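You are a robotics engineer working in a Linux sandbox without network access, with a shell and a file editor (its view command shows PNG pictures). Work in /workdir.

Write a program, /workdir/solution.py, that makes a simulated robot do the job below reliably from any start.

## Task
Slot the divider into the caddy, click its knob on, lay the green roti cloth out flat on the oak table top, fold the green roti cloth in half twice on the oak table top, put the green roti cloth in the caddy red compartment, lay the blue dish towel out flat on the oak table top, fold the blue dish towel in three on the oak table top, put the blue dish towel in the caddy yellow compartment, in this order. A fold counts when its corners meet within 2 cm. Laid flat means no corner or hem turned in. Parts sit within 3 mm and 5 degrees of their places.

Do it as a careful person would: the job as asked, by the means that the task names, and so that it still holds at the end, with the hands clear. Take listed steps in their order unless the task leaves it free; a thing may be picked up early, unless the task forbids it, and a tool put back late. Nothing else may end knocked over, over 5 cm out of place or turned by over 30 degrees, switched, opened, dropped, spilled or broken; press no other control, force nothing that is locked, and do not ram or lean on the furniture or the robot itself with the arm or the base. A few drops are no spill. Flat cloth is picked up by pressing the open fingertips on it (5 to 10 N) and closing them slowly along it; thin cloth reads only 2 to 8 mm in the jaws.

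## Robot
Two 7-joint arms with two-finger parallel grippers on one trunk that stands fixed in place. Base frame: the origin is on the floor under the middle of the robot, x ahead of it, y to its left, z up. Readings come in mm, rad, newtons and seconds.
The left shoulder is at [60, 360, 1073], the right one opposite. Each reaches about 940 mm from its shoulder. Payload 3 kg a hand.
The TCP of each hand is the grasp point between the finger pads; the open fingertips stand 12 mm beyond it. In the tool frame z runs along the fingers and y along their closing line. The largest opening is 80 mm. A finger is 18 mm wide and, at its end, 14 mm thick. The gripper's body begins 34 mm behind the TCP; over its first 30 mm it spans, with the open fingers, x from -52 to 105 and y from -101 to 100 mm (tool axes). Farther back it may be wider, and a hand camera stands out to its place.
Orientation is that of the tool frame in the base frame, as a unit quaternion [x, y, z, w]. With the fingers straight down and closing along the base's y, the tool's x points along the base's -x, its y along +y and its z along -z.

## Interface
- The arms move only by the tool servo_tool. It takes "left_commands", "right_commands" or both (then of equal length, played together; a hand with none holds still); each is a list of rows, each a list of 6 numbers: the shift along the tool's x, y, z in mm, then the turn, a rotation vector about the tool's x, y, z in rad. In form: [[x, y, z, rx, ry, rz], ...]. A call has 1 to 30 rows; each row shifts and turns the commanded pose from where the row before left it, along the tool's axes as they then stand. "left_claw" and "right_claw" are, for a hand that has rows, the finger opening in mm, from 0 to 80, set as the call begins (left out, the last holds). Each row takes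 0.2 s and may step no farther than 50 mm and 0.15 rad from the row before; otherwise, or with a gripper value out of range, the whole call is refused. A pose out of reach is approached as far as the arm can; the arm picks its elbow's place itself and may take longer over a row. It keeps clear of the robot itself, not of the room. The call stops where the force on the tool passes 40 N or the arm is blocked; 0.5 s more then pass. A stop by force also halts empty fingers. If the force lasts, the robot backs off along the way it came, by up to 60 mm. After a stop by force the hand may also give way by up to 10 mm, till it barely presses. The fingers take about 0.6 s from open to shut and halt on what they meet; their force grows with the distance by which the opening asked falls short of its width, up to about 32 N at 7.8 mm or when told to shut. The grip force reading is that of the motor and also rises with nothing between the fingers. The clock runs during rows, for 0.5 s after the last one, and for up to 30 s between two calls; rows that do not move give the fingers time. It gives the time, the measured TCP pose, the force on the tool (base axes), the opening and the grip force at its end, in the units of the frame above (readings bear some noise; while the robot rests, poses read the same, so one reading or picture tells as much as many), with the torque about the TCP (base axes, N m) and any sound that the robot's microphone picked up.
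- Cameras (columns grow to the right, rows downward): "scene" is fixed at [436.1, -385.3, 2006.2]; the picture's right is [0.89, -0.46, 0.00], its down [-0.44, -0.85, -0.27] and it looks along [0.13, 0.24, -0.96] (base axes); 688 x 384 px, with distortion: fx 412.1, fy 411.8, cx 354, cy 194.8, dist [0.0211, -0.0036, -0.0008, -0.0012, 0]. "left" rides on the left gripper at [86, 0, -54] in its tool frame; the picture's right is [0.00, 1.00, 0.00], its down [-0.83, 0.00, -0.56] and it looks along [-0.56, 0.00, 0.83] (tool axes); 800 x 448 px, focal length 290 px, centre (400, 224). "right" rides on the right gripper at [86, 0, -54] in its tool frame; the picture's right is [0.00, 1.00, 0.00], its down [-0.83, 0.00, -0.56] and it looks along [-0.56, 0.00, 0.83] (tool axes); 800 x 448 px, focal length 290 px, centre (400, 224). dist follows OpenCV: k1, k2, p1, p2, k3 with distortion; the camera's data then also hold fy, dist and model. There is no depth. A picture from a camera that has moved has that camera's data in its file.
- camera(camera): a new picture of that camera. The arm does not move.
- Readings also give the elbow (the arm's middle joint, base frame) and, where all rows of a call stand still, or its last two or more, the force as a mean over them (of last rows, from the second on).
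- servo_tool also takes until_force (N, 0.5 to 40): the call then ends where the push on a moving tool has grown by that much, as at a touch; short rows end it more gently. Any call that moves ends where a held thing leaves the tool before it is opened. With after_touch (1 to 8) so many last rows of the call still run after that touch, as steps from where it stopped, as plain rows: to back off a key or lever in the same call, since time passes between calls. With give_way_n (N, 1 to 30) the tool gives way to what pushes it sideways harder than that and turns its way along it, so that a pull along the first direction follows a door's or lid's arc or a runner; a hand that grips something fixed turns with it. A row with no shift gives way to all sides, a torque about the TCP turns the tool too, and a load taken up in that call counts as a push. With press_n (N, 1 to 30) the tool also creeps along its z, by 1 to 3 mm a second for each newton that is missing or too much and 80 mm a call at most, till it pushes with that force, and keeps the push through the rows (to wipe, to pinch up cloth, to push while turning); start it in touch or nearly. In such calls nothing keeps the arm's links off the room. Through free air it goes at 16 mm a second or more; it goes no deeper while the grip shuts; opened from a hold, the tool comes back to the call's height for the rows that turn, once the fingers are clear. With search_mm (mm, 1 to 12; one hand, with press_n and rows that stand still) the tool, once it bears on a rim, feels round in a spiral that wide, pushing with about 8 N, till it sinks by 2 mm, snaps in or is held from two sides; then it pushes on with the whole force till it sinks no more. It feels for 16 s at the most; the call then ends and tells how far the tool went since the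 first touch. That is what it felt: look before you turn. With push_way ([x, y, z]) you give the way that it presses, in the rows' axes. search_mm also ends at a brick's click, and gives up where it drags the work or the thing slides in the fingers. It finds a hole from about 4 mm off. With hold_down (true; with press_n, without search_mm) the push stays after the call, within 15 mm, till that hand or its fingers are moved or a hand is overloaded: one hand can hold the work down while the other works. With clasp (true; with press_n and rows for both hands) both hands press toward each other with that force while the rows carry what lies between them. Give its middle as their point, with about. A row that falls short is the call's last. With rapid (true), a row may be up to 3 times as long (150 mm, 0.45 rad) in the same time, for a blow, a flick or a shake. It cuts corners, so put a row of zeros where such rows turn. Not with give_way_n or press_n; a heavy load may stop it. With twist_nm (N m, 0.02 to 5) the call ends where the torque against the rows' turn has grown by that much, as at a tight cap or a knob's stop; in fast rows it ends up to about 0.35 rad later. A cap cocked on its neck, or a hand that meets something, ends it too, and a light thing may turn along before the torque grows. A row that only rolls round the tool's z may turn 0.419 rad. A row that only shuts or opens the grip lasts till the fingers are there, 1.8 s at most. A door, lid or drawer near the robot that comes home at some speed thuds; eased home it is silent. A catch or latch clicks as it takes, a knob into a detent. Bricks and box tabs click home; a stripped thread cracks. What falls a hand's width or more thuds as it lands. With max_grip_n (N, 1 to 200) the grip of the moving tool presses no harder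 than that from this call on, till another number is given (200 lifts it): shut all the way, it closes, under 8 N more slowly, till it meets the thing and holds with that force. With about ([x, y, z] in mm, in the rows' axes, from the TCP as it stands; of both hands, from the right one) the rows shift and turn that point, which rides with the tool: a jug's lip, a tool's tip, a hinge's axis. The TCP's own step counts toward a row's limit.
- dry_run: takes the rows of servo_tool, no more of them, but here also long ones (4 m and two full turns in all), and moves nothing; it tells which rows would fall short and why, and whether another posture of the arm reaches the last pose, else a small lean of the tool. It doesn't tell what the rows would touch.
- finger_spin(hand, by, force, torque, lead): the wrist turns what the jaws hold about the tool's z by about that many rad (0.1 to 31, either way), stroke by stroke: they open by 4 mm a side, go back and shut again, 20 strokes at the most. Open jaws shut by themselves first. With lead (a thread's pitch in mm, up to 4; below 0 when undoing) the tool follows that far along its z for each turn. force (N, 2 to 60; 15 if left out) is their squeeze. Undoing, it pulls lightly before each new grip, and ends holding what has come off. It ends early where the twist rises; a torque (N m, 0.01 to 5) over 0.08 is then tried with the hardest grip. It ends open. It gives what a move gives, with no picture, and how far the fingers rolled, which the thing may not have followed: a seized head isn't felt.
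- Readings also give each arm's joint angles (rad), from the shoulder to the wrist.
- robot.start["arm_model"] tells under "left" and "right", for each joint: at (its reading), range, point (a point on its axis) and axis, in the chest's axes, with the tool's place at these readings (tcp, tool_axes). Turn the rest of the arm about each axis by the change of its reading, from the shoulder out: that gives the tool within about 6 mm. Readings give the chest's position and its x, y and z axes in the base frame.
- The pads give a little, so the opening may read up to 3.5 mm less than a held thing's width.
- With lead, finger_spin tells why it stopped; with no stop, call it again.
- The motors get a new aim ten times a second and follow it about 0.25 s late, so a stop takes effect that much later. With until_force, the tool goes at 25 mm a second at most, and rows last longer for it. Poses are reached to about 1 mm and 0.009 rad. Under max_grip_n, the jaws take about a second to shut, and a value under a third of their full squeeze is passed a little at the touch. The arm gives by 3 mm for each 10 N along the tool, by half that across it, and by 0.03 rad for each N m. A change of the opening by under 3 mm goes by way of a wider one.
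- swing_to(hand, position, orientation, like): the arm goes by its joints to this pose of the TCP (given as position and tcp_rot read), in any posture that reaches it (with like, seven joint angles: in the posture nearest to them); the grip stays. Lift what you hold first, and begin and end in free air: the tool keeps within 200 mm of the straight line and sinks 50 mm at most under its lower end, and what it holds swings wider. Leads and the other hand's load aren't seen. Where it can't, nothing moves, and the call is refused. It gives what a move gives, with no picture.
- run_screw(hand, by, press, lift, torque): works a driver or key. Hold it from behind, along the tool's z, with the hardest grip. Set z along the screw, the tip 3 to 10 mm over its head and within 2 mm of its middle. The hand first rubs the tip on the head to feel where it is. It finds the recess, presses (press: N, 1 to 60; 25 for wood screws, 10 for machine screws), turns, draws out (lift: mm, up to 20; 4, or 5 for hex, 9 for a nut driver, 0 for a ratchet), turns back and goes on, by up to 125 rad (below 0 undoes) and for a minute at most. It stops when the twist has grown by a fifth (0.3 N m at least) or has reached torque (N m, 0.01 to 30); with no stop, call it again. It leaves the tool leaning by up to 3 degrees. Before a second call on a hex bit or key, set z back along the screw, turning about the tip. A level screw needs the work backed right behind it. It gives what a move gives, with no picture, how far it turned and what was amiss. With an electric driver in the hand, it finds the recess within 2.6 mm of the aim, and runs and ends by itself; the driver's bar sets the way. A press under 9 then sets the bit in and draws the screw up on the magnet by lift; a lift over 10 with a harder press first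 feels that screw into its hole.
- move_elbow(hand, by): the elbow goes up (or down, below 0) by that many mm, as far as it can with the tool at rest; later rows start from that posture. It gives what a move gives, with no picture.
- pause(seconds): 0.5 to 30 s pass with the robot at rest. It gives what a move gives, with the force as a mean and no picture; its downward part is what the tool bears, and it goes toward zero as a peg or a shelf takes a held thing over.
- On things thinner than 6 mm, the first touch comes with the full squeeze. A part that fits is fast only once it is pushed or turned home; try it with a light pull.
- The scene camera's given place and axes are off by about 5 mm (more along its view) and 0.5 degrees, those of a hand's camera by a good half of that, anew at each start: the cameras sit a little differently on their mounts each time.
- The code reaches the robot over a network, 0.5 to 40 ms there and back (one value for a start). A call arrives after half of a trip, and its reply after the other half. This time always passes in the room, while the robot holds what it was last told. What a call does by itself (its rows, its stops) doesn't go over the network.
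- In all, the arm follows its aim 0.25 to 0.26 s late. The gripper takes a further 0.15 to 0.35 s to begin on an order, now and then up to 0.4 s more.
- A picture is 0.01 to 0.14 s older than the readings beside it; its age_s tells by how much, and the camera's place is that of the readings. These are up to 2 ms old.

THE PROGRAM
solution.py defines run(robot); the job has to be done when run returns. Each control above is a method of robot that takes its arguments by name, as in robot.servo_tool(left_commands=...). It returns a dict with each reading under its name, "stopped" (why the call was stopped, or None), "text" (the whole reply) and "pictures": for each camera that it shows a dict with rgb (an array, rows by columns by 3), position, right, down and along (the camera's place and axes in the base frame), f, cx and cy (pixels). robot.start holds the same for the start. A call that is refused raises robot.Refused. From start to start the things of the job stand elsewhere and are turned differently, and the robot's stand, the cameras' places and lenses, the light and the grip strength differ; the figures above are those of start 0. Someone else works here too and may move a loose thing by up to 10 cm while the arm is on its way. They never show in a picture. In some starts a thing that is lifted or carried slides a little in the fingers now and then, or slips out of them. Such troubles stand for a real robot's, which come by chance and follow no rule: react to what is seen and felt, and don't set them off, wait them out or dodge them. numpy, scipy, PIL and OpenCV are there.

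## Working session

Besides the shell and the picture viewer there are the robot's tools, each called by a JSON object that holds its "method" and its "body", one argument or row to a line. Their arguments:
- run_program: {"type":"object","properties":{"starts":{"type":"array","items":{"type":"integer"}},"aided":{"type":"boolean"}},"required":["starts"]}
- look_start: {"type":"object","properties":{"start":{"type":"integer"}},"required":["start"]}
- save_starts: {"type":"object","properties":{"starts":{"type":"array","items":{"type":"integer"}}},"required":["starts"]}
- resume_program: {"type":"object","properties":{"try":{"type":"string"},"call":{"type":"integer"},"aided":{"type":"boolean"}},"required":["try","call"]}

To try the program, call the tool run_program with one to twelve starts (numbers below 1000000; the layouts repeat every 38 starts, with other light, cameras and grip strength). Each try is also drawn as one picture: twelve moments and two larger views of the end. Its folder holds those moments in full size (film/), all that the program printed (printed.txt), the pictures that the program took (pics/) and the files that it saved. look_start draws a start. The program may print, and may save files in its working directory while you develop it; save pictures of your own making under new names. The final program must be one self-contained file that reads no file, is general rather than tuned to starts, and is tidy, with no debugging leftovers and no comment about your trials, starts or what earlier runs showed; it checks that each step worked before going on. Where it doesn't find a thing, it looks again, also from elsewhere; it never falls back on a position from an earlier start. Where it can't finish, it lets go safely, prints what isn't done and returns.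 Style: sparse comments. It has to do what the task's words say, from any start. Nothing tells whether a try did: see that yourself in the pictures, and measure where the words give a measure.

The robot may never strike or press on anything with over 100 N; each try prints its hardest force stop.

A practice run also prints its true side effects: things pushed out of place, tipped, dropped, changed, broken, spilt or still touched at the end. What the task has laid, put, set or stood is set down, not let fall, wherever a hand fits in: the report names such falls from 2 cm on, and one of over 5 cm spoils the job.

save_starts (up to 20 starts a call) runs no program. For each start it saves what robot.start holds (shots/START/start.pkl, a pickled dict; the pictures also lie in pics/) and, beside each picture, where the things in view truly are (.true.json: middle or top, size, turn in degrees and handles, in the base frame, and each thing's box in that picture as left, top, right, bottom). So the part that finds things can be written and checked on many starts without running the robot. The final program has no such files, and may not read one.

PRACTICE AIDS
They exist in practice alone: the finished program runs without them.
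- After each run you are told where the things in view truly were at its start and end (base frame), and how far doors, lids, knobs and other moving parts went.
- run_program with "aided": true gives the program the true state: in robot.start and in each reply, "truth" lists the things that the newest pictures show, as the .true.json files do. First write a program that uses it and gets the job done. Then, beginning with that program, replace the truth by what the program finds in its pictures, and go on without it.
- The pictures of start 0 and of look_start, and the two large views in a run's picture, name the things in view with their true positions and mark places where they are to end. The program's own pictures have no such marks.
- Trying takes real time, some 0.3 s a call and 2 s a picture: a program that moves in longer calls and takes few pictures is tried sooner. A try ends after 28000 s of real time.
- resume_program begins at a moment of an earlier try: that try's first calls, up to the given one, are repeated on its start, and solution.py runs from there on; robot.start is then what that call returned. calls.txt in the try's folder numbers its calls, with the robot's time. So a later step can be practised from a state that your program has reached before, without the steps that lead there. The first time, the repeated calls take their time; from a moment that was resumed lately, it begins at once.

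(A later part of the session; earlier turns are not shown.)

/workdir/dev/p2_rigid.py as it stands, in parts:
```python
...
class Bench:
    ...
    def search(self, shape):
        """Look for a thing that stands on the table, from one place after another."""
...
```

View /workdir/view/a.png

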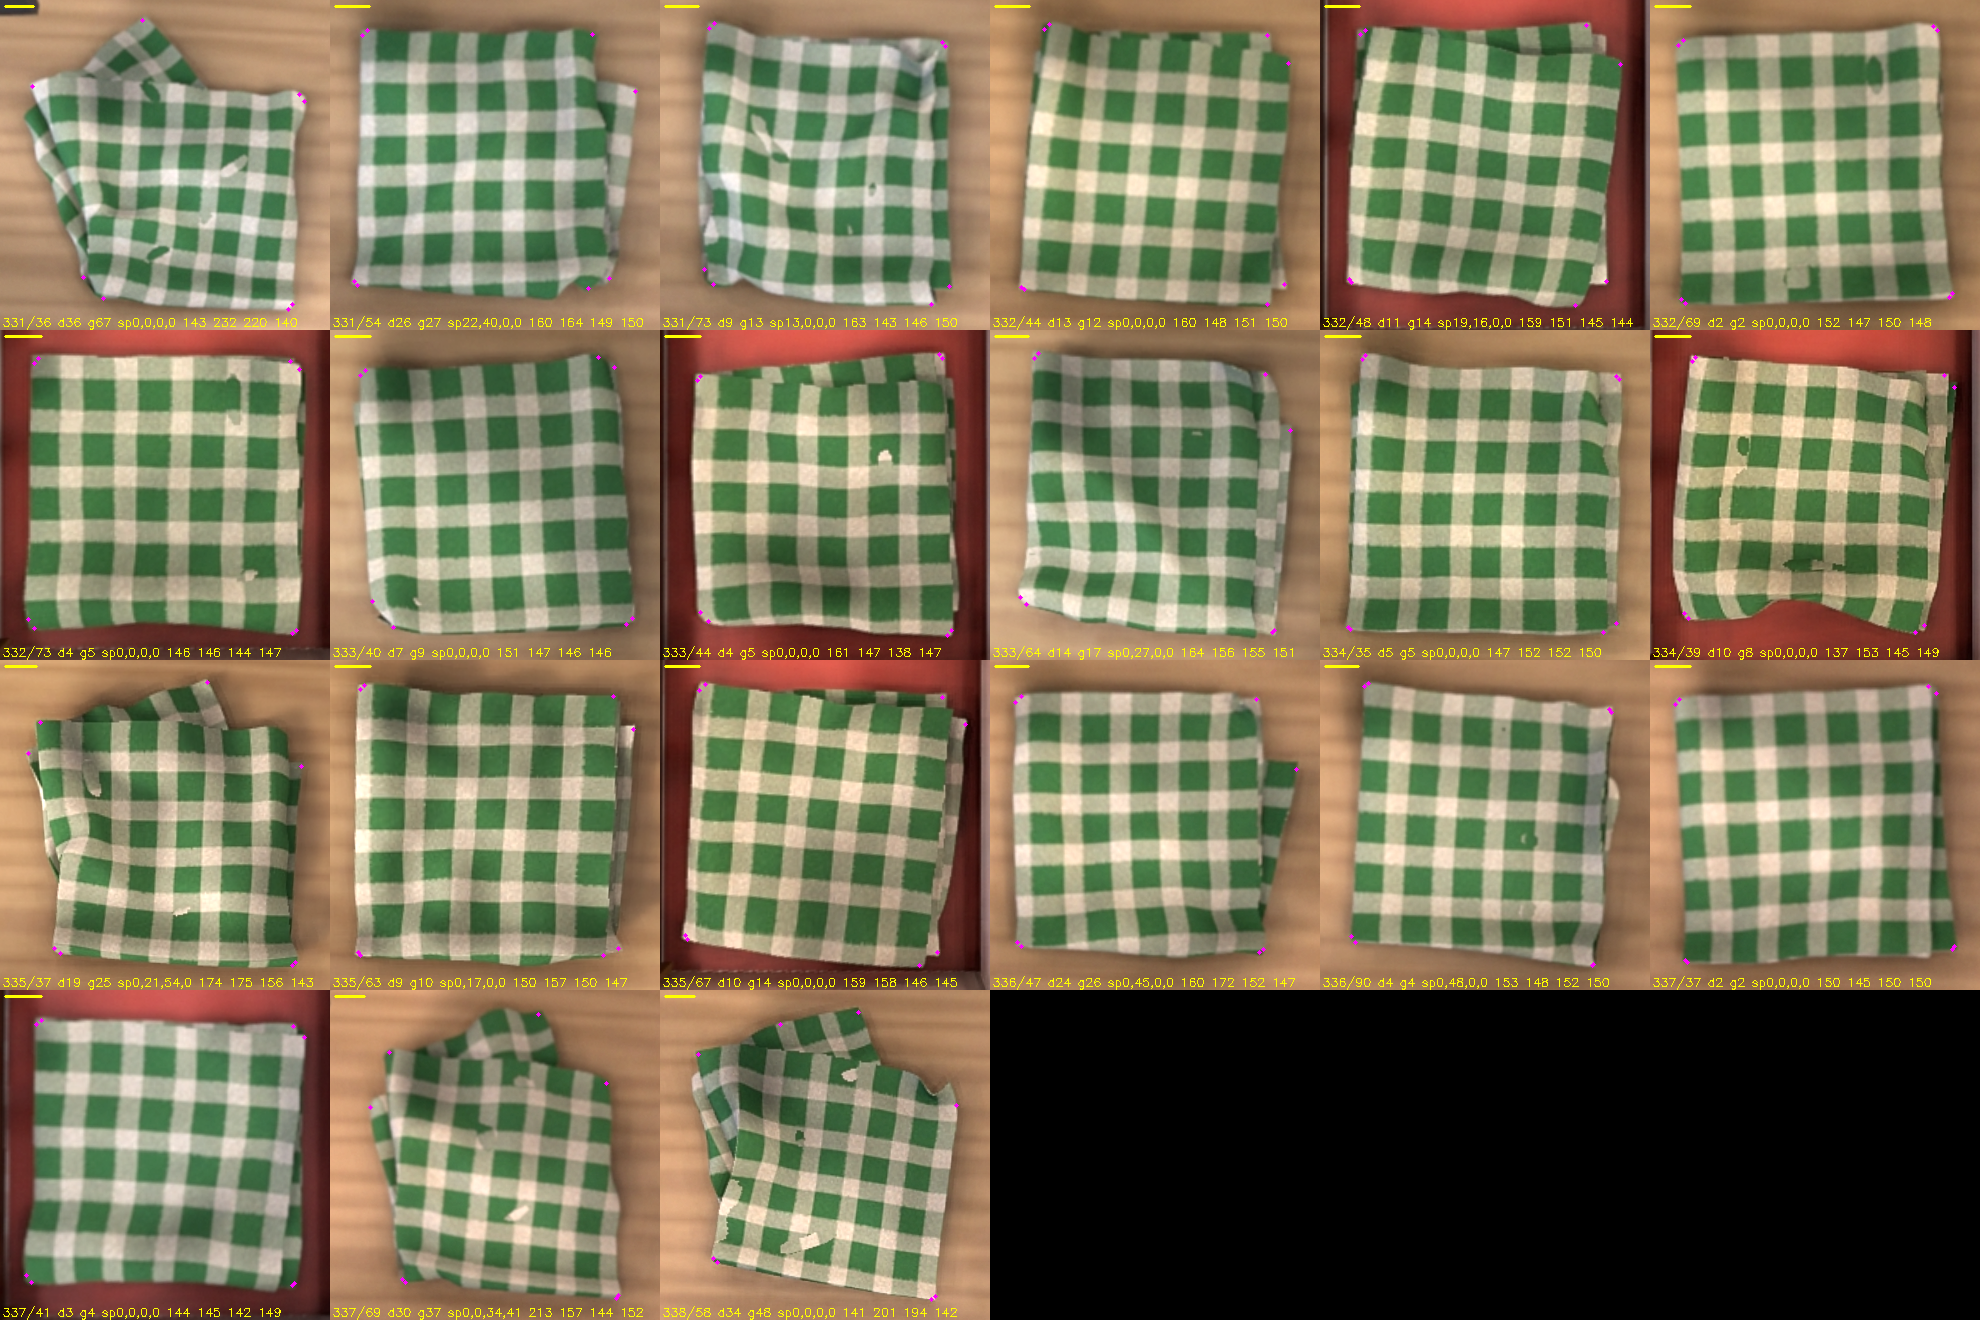

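```bash
cd /workdir && cat > dev/t_shut.py <<'E'
import sys,glob,cv2,numpy as np
rows=[]
for pat in sys.argv[1:]:
  for f in sorted(glob.glob(f'/workdir/runs/{pat}/w*shut_r.png')):
    d=f.rsplit('/',1)[0]; n=int(f.rsplit('/',1)[1][1:4])
    r=cv2.imread(f); l=cv2.imread([g for g in sorted(glob.glob(d+'/w*seed_r.png')) if int(g.rsplit('/',1)[1][1:4])<n][-1])
    nxt=[g for g in sorted(glob.glob(d+'/s[0-9]*_fold.png')) if int(g.rsplit('/',1)[1][1:4])>n]
    if not nxt: continue
    im=cv2.imread(nxt[0])
    m=((im[...,0]==0)&(im[...,1]==255)&(im[...,2]==255))|((im[...,0]==0)&(im[...,1]==0)&(im[...,2]==255))
    ys,xs=np.nonzero(m); c=((xs.min()+xs.max())/2,(ys.min()+ys.max())/2)
    pk=cv2.resize(cv2.getRectSubPix(im,(220,220),c),(160,160))
    row=np.hstack([l[30:190,130:430],r[30:190,40:520],pk]); cv2.putText(row,d.split('start')[1]+' %d'%n,(5,15),0,0.5,(0,255,255),1)
    rows.append(row)
rows+=[rows[0]*0]*(len(rows)%2)
cv2.imwrite('/workdir/view/a.png',np.vstack([np.hstack(rows[i:i+2]) for i in range(0,len(rows),2)]))
E
python dev/t_shut.py '047_start33*'
```

```text
(no output)
```

View /workdir/view/a.png

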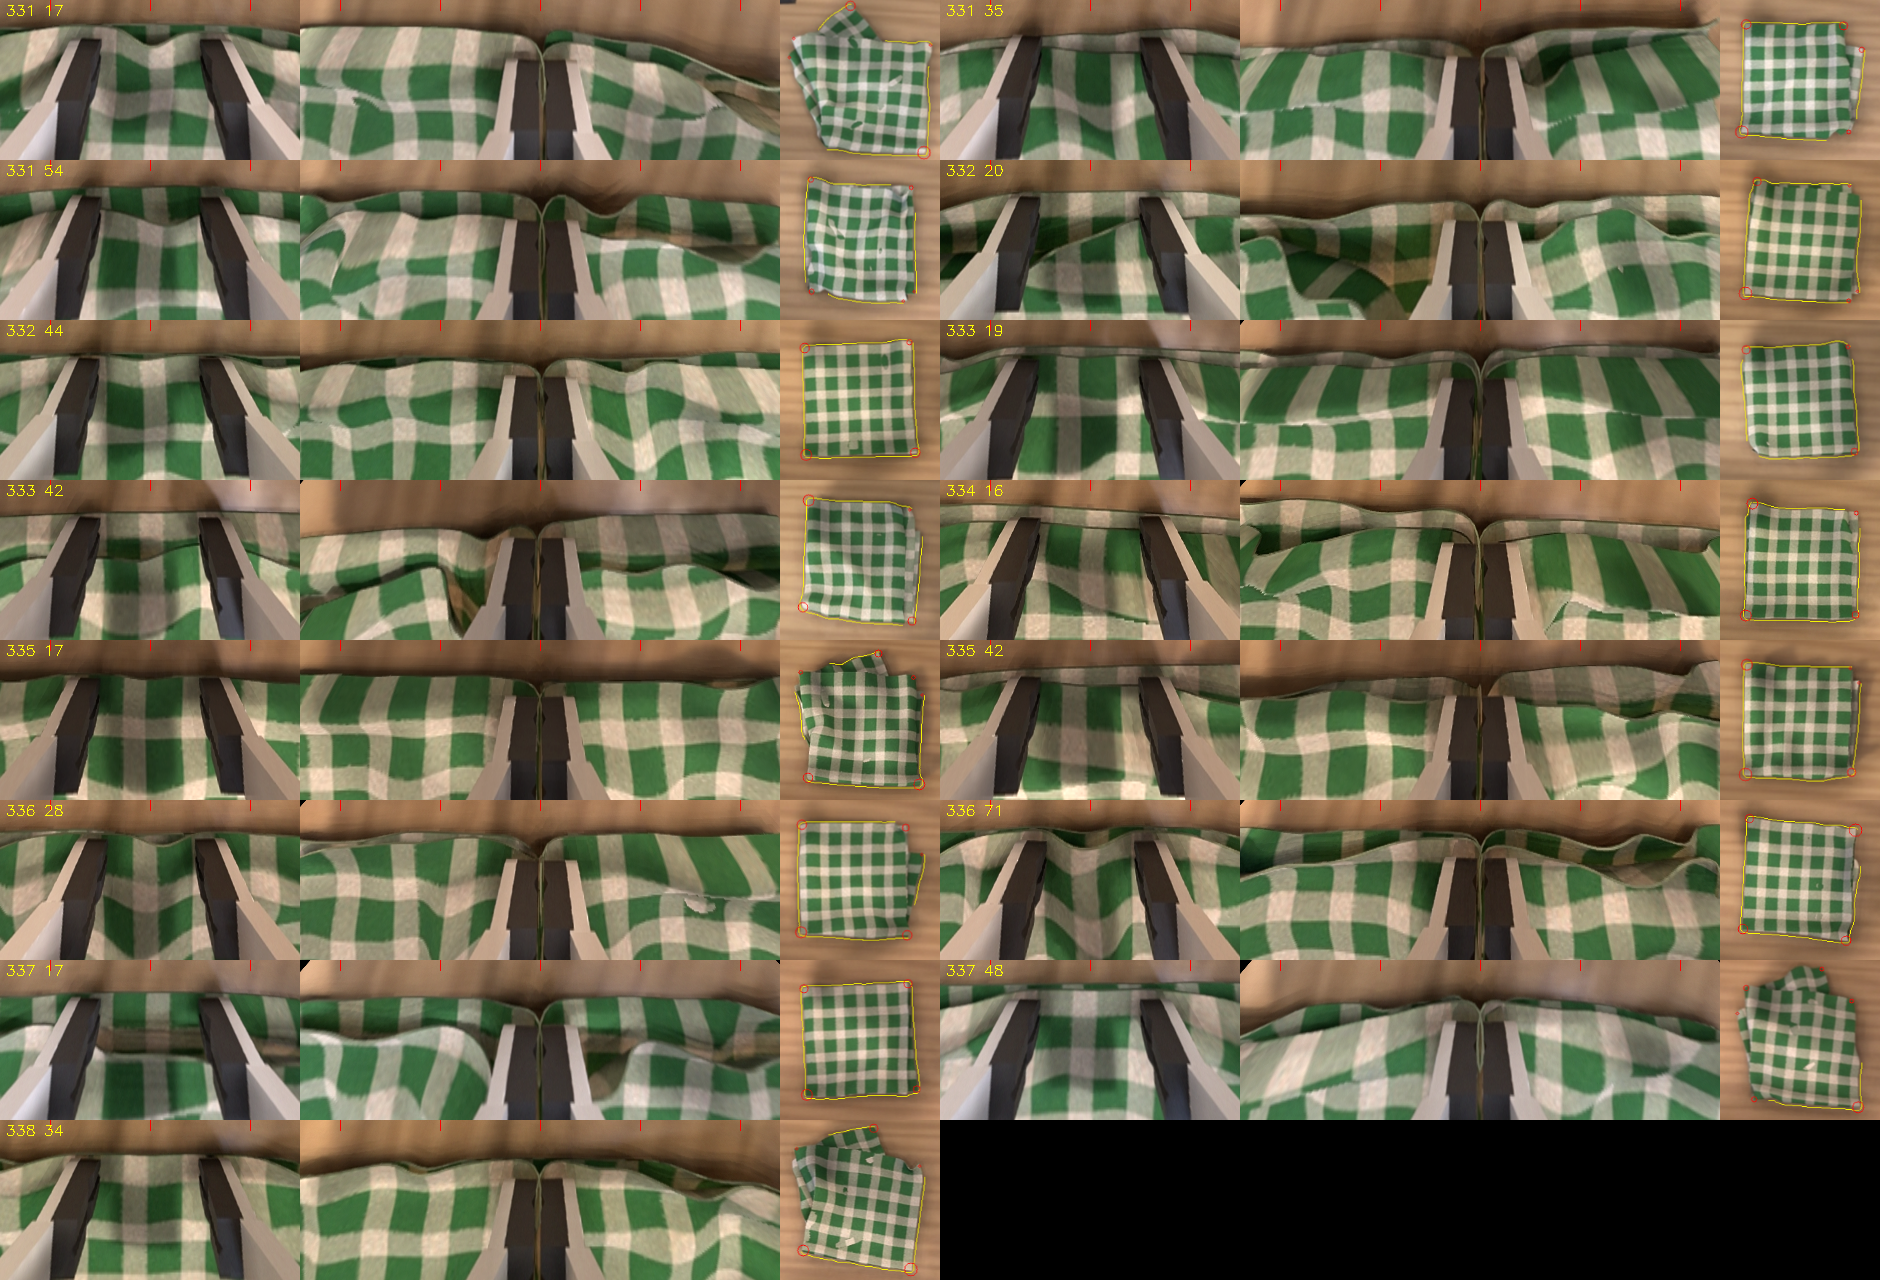

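```bash
cd /workdir && python - <<'E'
import glob,cv2,numpy as np
L=[('331',35,'bad'),('331',54,'bad'),('332',20,'so'),('333',42,'bad'),('336',28,'bad'),('335',42,'so'),('336',71,'tuck'),('331',17,'gross'),('335',17,'gross'),('337',48,'gross'),('338',34,'gross'),('332',44,'good'),('333',19,'good'),('334',16,'good'),('337',17,'good')]
ims=[]
for s,n,t in L:
    im=cv2.imread(f'runs/047_start{s}/w{n:03d}_shut_r.png'); im=cv2.resize(im,None,fx=1.15,fy=1.15); cv2.putText(im,f'{s} {n} {t}',(5,225),0,0.6,(0,255,255),2); ims.append(im)
cv2.imwrite('view/a.png',np.vstack([np.hstack(ims[i:i+3]) for i in range(0,len(ims),3)]))
E
```

```text
(no output)
```

View /workdir/view/a.png

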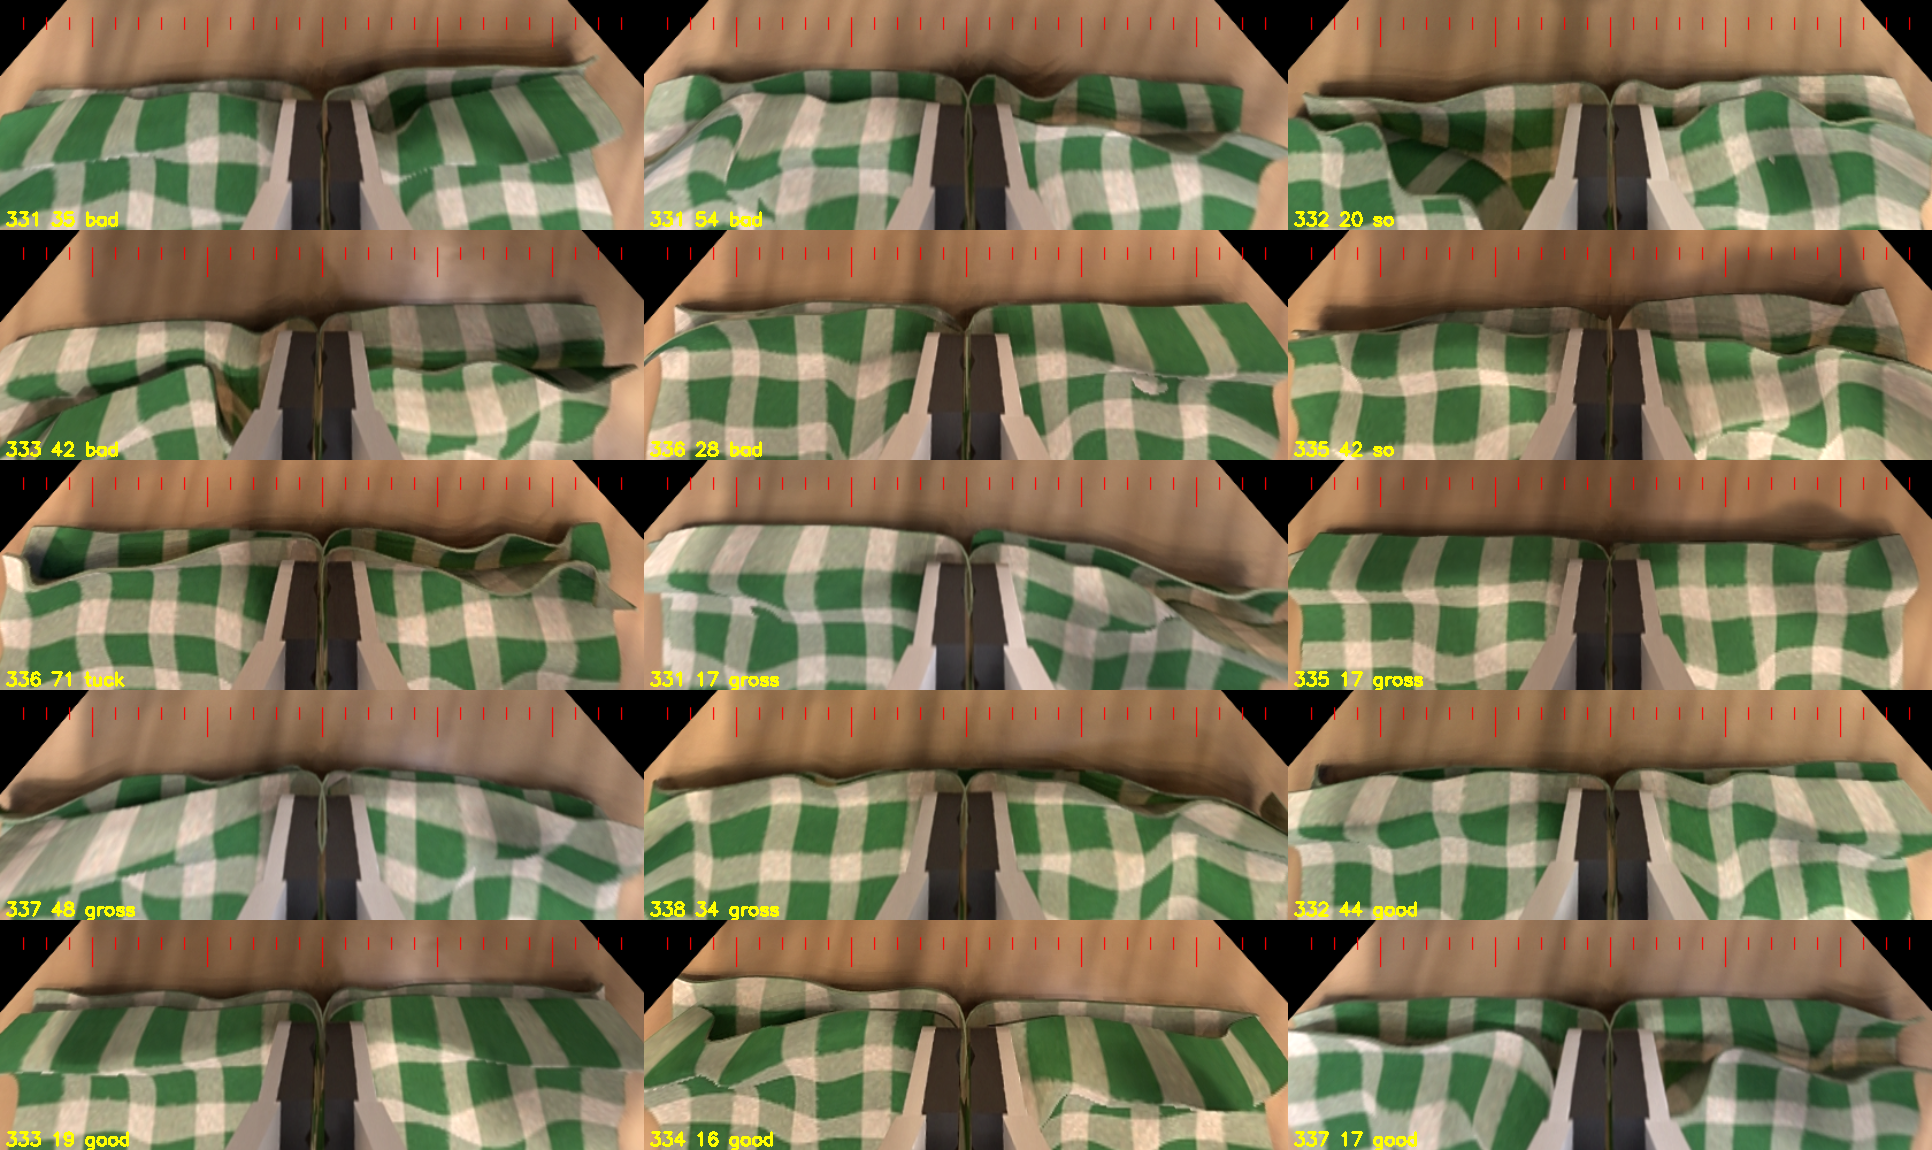

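```bash
cd /workdir && sed -n '1,3p;100,108p' runs/047_start332/calls.txt | cut -c1-300; ls runs/047_start332/pics | sed -n '1,6p'; cat runs/047_start332/pics/$(ls runs/047_start332/pics | grep json | sed -n 30p); echo; cat dev/lk.py; cat dev/t_mock.py; cat dev/p1_solid.py
```

```text
1 1.6 s servo_tool
2 1.6 s camera
3 2.4 s camera
100 161.1 s servo_tool
101 163.0 s servo_tool
102 164.9 s servo_tool
103 169.0 s servo_tool
104 169.0 s camera
105 169.5 s dry_run
106 173.8 s servo_tool
107 174.8 s servo_tool
108 176.4 s servo_tool
000_left.json
000_left.png
000_right.json
000_right.png
000_scene.json
000_scene.png
{"position": [575.0, 48.9, 1159.7], "right": [0.005, 1.0, 0.0025], "down": [0.9685, -0.0055, 0.2487], "along": [0.2486, 0.0011, -0.9686], "f": 290.2, "cx": 400.0, "cy": 224.0, "age_s": 0.046}
import glob,cv2,numpy as np
def pics(d): return [p for p in sorted(glob.glob(d+'/pics/*.png')) if not p.split('/')[-1].startswith('000')]
def look(d,n):
    i=cv2.imread(pics(d)[n-1]); return np.clip(i*(210/np.percentile(i,98)),0,255).astype(np.uint8)
def after(d,key,which=-1):
    log=open(d+'/log.txt').read().split('\n')
    k=[i for i,l in enumerate(log) if l.startswith(key)][which]
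    return int([l.split() for l in log[k:] if l.startswith('look')][0][1])
import sys, os, numpy as np, importlib.util, pickle, glob
sys.path.insert(0,'/workdir/dev')
from mock import Mock
os.makedirs('/tmp/mock',exist_ok=True); os.chdir('/tmp/mock')
spec=importlib.util.spec_from_file_location('sol','/workdir/solution.py'); m=importlib.util.module_from_spec(spec); spec.loader.exec_module(m)
class M(Mock):
    def camera(s, camera):
        p=np.array(s.r[camera+'_position']); R=m.Rot.from_quat(s.r[camera+'_tcp_rot']).as_matrix()
        rgb=np.full((448,800,3),(180,140,100),np.uint8)
        return {'pictures':{camera:dict(rgb=rgb,position=p+R@m.CAMERA_AT,right=R[:,1],down=R@[-.83,0,-.56],along=R@[-.56,0,.83],f=290,cx=400,cy=224)}}
for sid in (0,29,26,3,4):
    r=M(sid,[]); a=m.Arms(r); b=m.Bench(a)
    T={t['name']:t for t in r.start['truth']}
    c=np.array(T['linen caddy']['centre']); b.caddy=(m.at(c,m.TOP),np.eye(3)); b.table=c[:2]+[150,328]; b.holder=None
    G=m.Folder(b,'green')
    f=G.place(290,290); q=np.array([f.point(x,y) for x,y in((-145,-145),(145,-145),(145,145),(-145,145))])
    G.pinch=lambda grips,o: (a.move(a.rise(),{h:(m.over(p,3),R) for h,(p,R) in grips.items()},claw=1), print({h:np.round(p) for h,(p,R) in grips.items()}), True)[-1]
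    def measure(size,*k):
        u=G.out; v=m.perp(u); L=145 ; W=size[1]
        pts=np.array([G.last+x*L/2*u+y*W/2*v for x,y in((-1,-1),(1,-1),(1,1),(-1,1))])
        return np.array(sorted(pts,key=lambda p:m.heading(p-G.last)))
    G.measure=measure; G.free_corner=lambda h,hem,out,side:(hem+145*side,0)
    mv=a.move
    def move(*st,**k):
        mv(*st,**k); print('   ',len(st),{h:np.round(a.aim[h][0]).tolist() for h in m.HANDS}, [round(min([a.spare(h,*s[h]) for s in st if h in s] or [0])) for h in m.HANDS], [round(min([a.radius(h,s[h][0]) for s in st if h in s] or [0])) for h in m.HANDS])
    a.move=move
    print('==',sid,b.table,np.round(q).tolist()); print(G.quarter(G.halve(q)))


HALF, RIM, WALL, FLOOR, SLOT = vec(155, 190), 48.7, 8.0, 5.5, 8.0
BOARD = vec(146, 4, 25)
ON_PEG = FLOOR + 2 * BOARD[2] + 12.5
TABLE = vec(350, 560)


def cuboid(half):
    return np.array([[x, y, z] for x in (-1, 1) for y in (-1, 1) for z in (-1, 1)]) * half


def lathe(*profile):
    return np.array([at(r * way(a), z) for r, z in profile for a in np.arange(0, 6.28, math.pi / 16)])


def nudged(pose, shift, twist):
    return pose[0] + shift, Rot.from_rotvec(twist).as_matrix() @ pose[1]


def carried(pose, local):
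    return pose[0] + pose[1] @ local[0], pose[1] @ local[1]


def inverse(pose):
    return -pose[1].T @ pose[0], pose[1].T


class Caddy:
    """The caddy's white lines: both edges of its rim and of the strip under the slot."""
    channel, pitch = 2, 6.0

    def edges(self, view, pose):
        for inset, dark in ((0, 3), (WALL, -3)):
            for out in (vec(1, 0), vec(0, 1), vec(-1, 0), vec(0, -1)):
                middle, half = out * (HALF - inset), perp(out) * (HALF - 14)
                yield at(middle - half, RIM), at(middle + half, RIM), at(middle + dark * out, RIM)
        for side in (-1, 1):
            yield vec(-130, SLOT + 5 * side, FLOOR), vec(130, SLOT + 5 * side, FLOOR), vec(0, SLOT + 8 * side, FLOOR)


class Solid:
    """A thing made of convex pieces, known by its dark silhouette in one colour channel."""

    def __init__(self, channel, pitch, *pieces):
        self.channel, self.pitch, self.pieces = channel, pitch, pieces

    def edges(self, view, pose):
        image = lambda P: view.project(pose[0] + P @ pose[1].T).astype(np.float32)
        for piece in self.pieces:
            hull = piece[cv2.convexHull(image(piece), returnPoints=False).ravel()]
            others = [cv2.convexHull(image(other)) for other in self.pieces if other is not piece]
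            for a, b in zip(hull, np.roll(hull, -1, 0)):
                if all(cv2.pointPolygonTest(other, image((a + b) / 2).tolist(), True) < -1 for other in others):
                    yield a, b, piece.mean(0)


CADDY = Caddy()
DIVIDER_ON_OAK, DIVIDER = Solid(1, 4.0, cuboid(BOARD)), Solid(0, 4.0, cuboid(BOARD))
KNOB = Solid(0, 2.0, lathe((9, -12.5), (9, 2)), lathe((12, 1.5), (12.8, 3), (12.8, 10.5), (11.5, 12.5)))


def match(view, shape, pose, reach):
    """Points on a shape's edges, their normals in the picture and where the picture brightens along them."""
    spots = []
    for a, b, dark in shape.edges(view, pose):
        n = math.ceil(norm(b - a) / shape.pitch)
        spots += [(a + (b - a) * t, a + (b - a) * t + unit(b - a), dark) for t in (np.arange(n) + 0.5) / n]
    spots = np.array(spots).reshape(-1, 3, 3)
    uv, on, dark = np.moveaxis(view.project(pose[0] + spots @ pose[1].T), 1, 0)
    normal = (on - uv)[:, ::-1] * vec(-1, 1)
    normal *= np.sign(((uv - dark) * normal).sum(1, keepdims=True)) / (np.linalg.norm(normal, axis=1, keepdims=True) + 1e-9)
    t = np.arange(-reach - 1, reach + 1.01, 0.25)
    img = blur(view.rgb[..., shape.channel], 0.7)
    profile = ndimage.map_coordinates(img, np.moveaxis((uv[:, None] + t[:, None] * normal[:, None])[..., ::-1], -1, 0), order=1, mode='nearest')
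    slope = ndimage.gaussian_filter1d(profile, 2, axis=1, order=1, mode='nearest') * 4
    k = 4 + np.argmax((slope * np.exp(-0.5 * (t / reach) ** 2))[:, 4:-4], 1)
    near = k[:, None] + np.arange(-4, 5)
    weight = np.take_along_axis(slope, near, 1)
    weight = np.maximum(weight - 0.6 * weight.max(1, keepdims=True), 0) + 1e-9
    rows, seen = np.arange(len(k)), view.clear(uv)
    found = seen & (slope[rows, k] > 1.5 + 0.025 * profile[rows, k])
    offset = (weight * t[near]).sum(1) / weight.sum(1)
    return spots[found, 0], normal[found], (uv + offset[:, None] * normal)[found], seen.sum()


def align(views, shape, place, spread, reaches=(10, 6, 4, 2.5)):
    """Vary place(x) till the shape's edges lie on the pictures'; gives the pose and the share of them that do."""
    x = np.zeros(len(spread))
    for reach in reaches:
        pose = place(x)
        marks = [match(view, shape, pose, reach) for view in views]

        def misfit(x):
            p, R = place(x)
            return np.concatenate([((view.project(p + P @ R.T) - uv) * normal).sum(1) for view, (P, normal, uv, _) in zip(views, marks)])

        def cost(x):
            d = misfit(x) * 6 / reach
            return np.r_[np.sign(d) * np.sqrt(np.log1p(d * d)) * reach / 6, 0.5 * x / spread]
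        x = optimize.least_squares(cost, x, x_scale=spread, max_nfev=15).x
    hits = (np.abs(misfit(x)) < 1.2).sum()
    return place(x), hits / max(20, sum(m[3] for m in marks))


def standing(views, shape, pose, **options):
    """Fit a thing that stands on the table."""
    return align(views, shape, lambda x: nudged(pose, at(x, 0), UP * x[2]), vec(20, 20, 0.1), **options)


def edgewise(views, shape, pose, normal, spread, **options):
    """Fit a thing that can only slide and turn in the plane with this normal."""
    level = unit(np.cross(normal, UP))
    return align(views, shape, lambda x: nudged(pose, x[0] * level + x[1] * np.cross(level, normal), x[2] * normal), spread, **options)


def tints(img):
    """The logarithms of red over blue, of red over green and of green itself."""
    L = np.log(img.astype(np.float32) + 4)
    return blur(L[..., 0] - L[..., 2], 0.8), blur(L[..., 0] - L[..., 1], 0.8), blur(L[..., 1], 0.8)


def against_oak(img, seen):
    warm, red, light = tints(img)
    oak = seen & (warm > 0.3) & (warm < 0.85) & (red > 0.1) & (red < 0.42)
    if oak.sum() < 200:
        raise Trouble('the table is not in sight')
    oak &= warm > np.percentile(warm[oak], 85) - 0.17
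    return [a - np.median(a[oak]) for a in (warm, red, light)]


def patches(mask):
    """The cells of each patch as column and row, the largest patch first."""
    labels, _ = ndimage.label(mask)
    cells = [np.argwhere(labels[box] == k + 1)[:, ::-1] + (box[1].start, box[0].start) for k, box in enumerate(ndimage.find_objects(labels))]
    return sorted(cells, key=len, reverse=True)


def spot_caddy(view, z):
    lo = vec(150, -800)
    img, seen = view.plan(lo, (1000, 300), z + FLOOR, 2)
    warm, red, _ = against_oak(img, seen)
    liners = [patches(morph(seen & m, cv2.MORPH_OPEN, 6)) for m in ((red > 0.45) & (warm - red < 0.05), (warm - red > 0.4) & (red < 0.25))]
    if not all(p and len(p[0]) > 2500 for p in liners):
        return None
    reds, yellows = (lo + 2.0 * p[0] for p in liners)
    centre, _, slant = cv2.minAreaRect(np.vstack([reds, yellows]).astype(np.float32))
    yaw = heading(yellows.mean(0) - reds.mean(0)) - math.pi / 2
    yaw += wrap(math.radians(slant) - yaw, math.pi / 2)
    white = blur(view.plan(lo, (1000, 300), z + RIM, 2)[0][..., 2], 1)
    ridges = white - blur(white, 4)
    line = np.array([a + (b - a) * t for a, b, _ in CADDY.edges(view, None) if a[2] == RIM for t in np.linspace(0, 1, 30)])
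    shifts = np.array([(x, y) for x in range(-40, 41, 2) for y in range(-40, 41, 2)]) + centre
    best = []
    for angle in yaw + np.linspace(-0.06, 0.06, 7):
        cells = (shifts[:, None] + (line @ turn(UP, angle).T)[:, :2] - lo) / 2
        score = ndimage.map_coordinates(ridges, np.moveaxis(cells[..., ::-1], -1, 0), order=1).sum(1)
        best.append((score.max(), angle, *shifts[score.argmax()]))
    _, yaw, x, y = max(best)
    return vec(x, y, z), turn(UP, yaw)


def spot_divider(view, caddy):
    lo, z = vec(250, -700), caddy[0][2] + FLOOR + BOARD[2]
    img, seen = view.plan(lo, (1150, 400), z, 1.5)
    warm, red, light = against_oak(img, seen)
    brown = seen & (red > 0.06) & (red - 0.25 * light > 0.2) & (light < -0.15)
    shade = view.hit(view.project(caddy[0] + (cuboid(at(HALF, RIM / 2)) + UP * RIM / 2) @ caddy[1].T), z)
    brown = cv2.fillConvexPoly(brown.astype(np.uint8), cv2.convexHull(np.int32((shade[:, :2] - lo) / 1.5)), 0)
    for cells in patches(morph(morph(brown, cv2.MORPH_OPEN, 1), cv2.MORPH_CLOSE, 5))[:4]:
        centre, size, slant = cv2.minAreaRect((lo + 1.5 * cells).astype(np.float32))
        if 150 < max(size) < 420 and min(size) < 130:
            yield at(centre, z), turn(UP, math.radians(slant) + math.pi / 2 * (size[1] > size[0]))


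def spot_knob(view, caddy):
    lo, z = vec(250, -700), caddy[0][2]
    img, seen = view.plan(lo, (1150, 450), z + 14, 1.5)
    warm, red, light = against_oak(img, seen)
    black = seen & ((light < -0.35) & (warm < -0.15) | (light < -1.2) & (red < 0.08)) & (warm > -1.0) & (red > -0.36)
    ring = np.array([24 * way(a) for a in np.arange(0, 6.28, 0.2)])
    for cells in patches(morph(black, cv2.MORPH_OPEN, 3)):
        around = ndimage.map_coordinates(warm, (cells.mean(0) + ring)[:, ::-1].T, order=0, cval=-1)
        if 100 < len(cells) < 900 and np.ptp(cells, axis=0).max() < 42 and (around > -0.25).mean() > 0.6:
            yield at(lo + 1.5 * cells.mean(0), z + 12.5), np.eye(3)


def spot_table(views, caddy):
    """The middle of the table: where a rectangle of its size covers the most oak."""
    lo, votes = vec(100, -800), 0
    for view in views:
        img, seen = view.plan(lo, (1250, 750), TOP, 2)
        warm, red, _ = against_oak(img, seen)
        votes = votes + seen * (1.0 * ((abs(warm) < 0.2) & (abs(red) < 0.12)) - ((warm < -0.28) & (warm > -0.9) & (red > -0.4)))
    (x0, y0), (x1, y1) = (np.int32((caddy[0][:2] + side * (HALF + 60) - lo) / 2).clip(0) for side in (-1, 1))
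    votes[y0:y1, x0:x1] = votes[y0:y1, x0:x1].clip(0)
    cover = cv2.boxFilter(votes, -1, (int(TABLE[0]), int(TABLE[1])), borderType=cv2.BORDER_CONSTANT)
    return lo + 2.0 * np.array(np.unravel_index(cover.argmax(), cover.shape))[::-1]
```

```bash
cd /workdir && cat > /tmp/x.py <<'E'
import glob,cv2,numpy as np,re
ims=[]
for d in sorted(glob.glob('runs/047_start33*')):
    toks=re.findall(r'\| (\d+)([^|]*)',open(d+'/printed.txt').read())
    files=[f for f in sorted(glob.glob(d+'/s[0-9]*.png')) if re.search(r'_(one|hem|next|skew|brush|flat)\.png',f)]
    n0=len(re.findall('one[lr]',open(d+'/printed.txt').read().split('|')[0])); files=files[n0:]
    for k,(a,t) in enumerate(toks):
        if 'X' in t.split('w ')[0] and k+1<len(files):
            pair=[]
            for f in files[k:k+2]:
                im=cv2.imread(f); g=(im[...,1].astype(int)>im[...,2]+25)&(im[...,1].astype(int)>im[...,0]+10)&(im[...,2]>0)
                ys,xs=np.nonzero(g); c=(float(np.median(xs)),float(np.median(ys)))
                pair.append(cv2.resize(cv2.getRectSubPix(im,(390,390),c),(235,235),interpolation=cv2.INTER_AREA))
            p=np.hstack(pair); cv2.putText(p,'%s %s>%s'%(d[-3:],a,toks[k+1][0]),(3,230),0,0.5,(0,255,255),1); ims.append(p)
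ims+=[ims[0]*0]*(-len(ims)%4)
cv2.imwrite('view/a.png',np.vstack([np.hstack(ims[i:i+4]) for i in range(0,len(ims),4)]))
E
python /tmp/x.py
```

```text
(no output)
```

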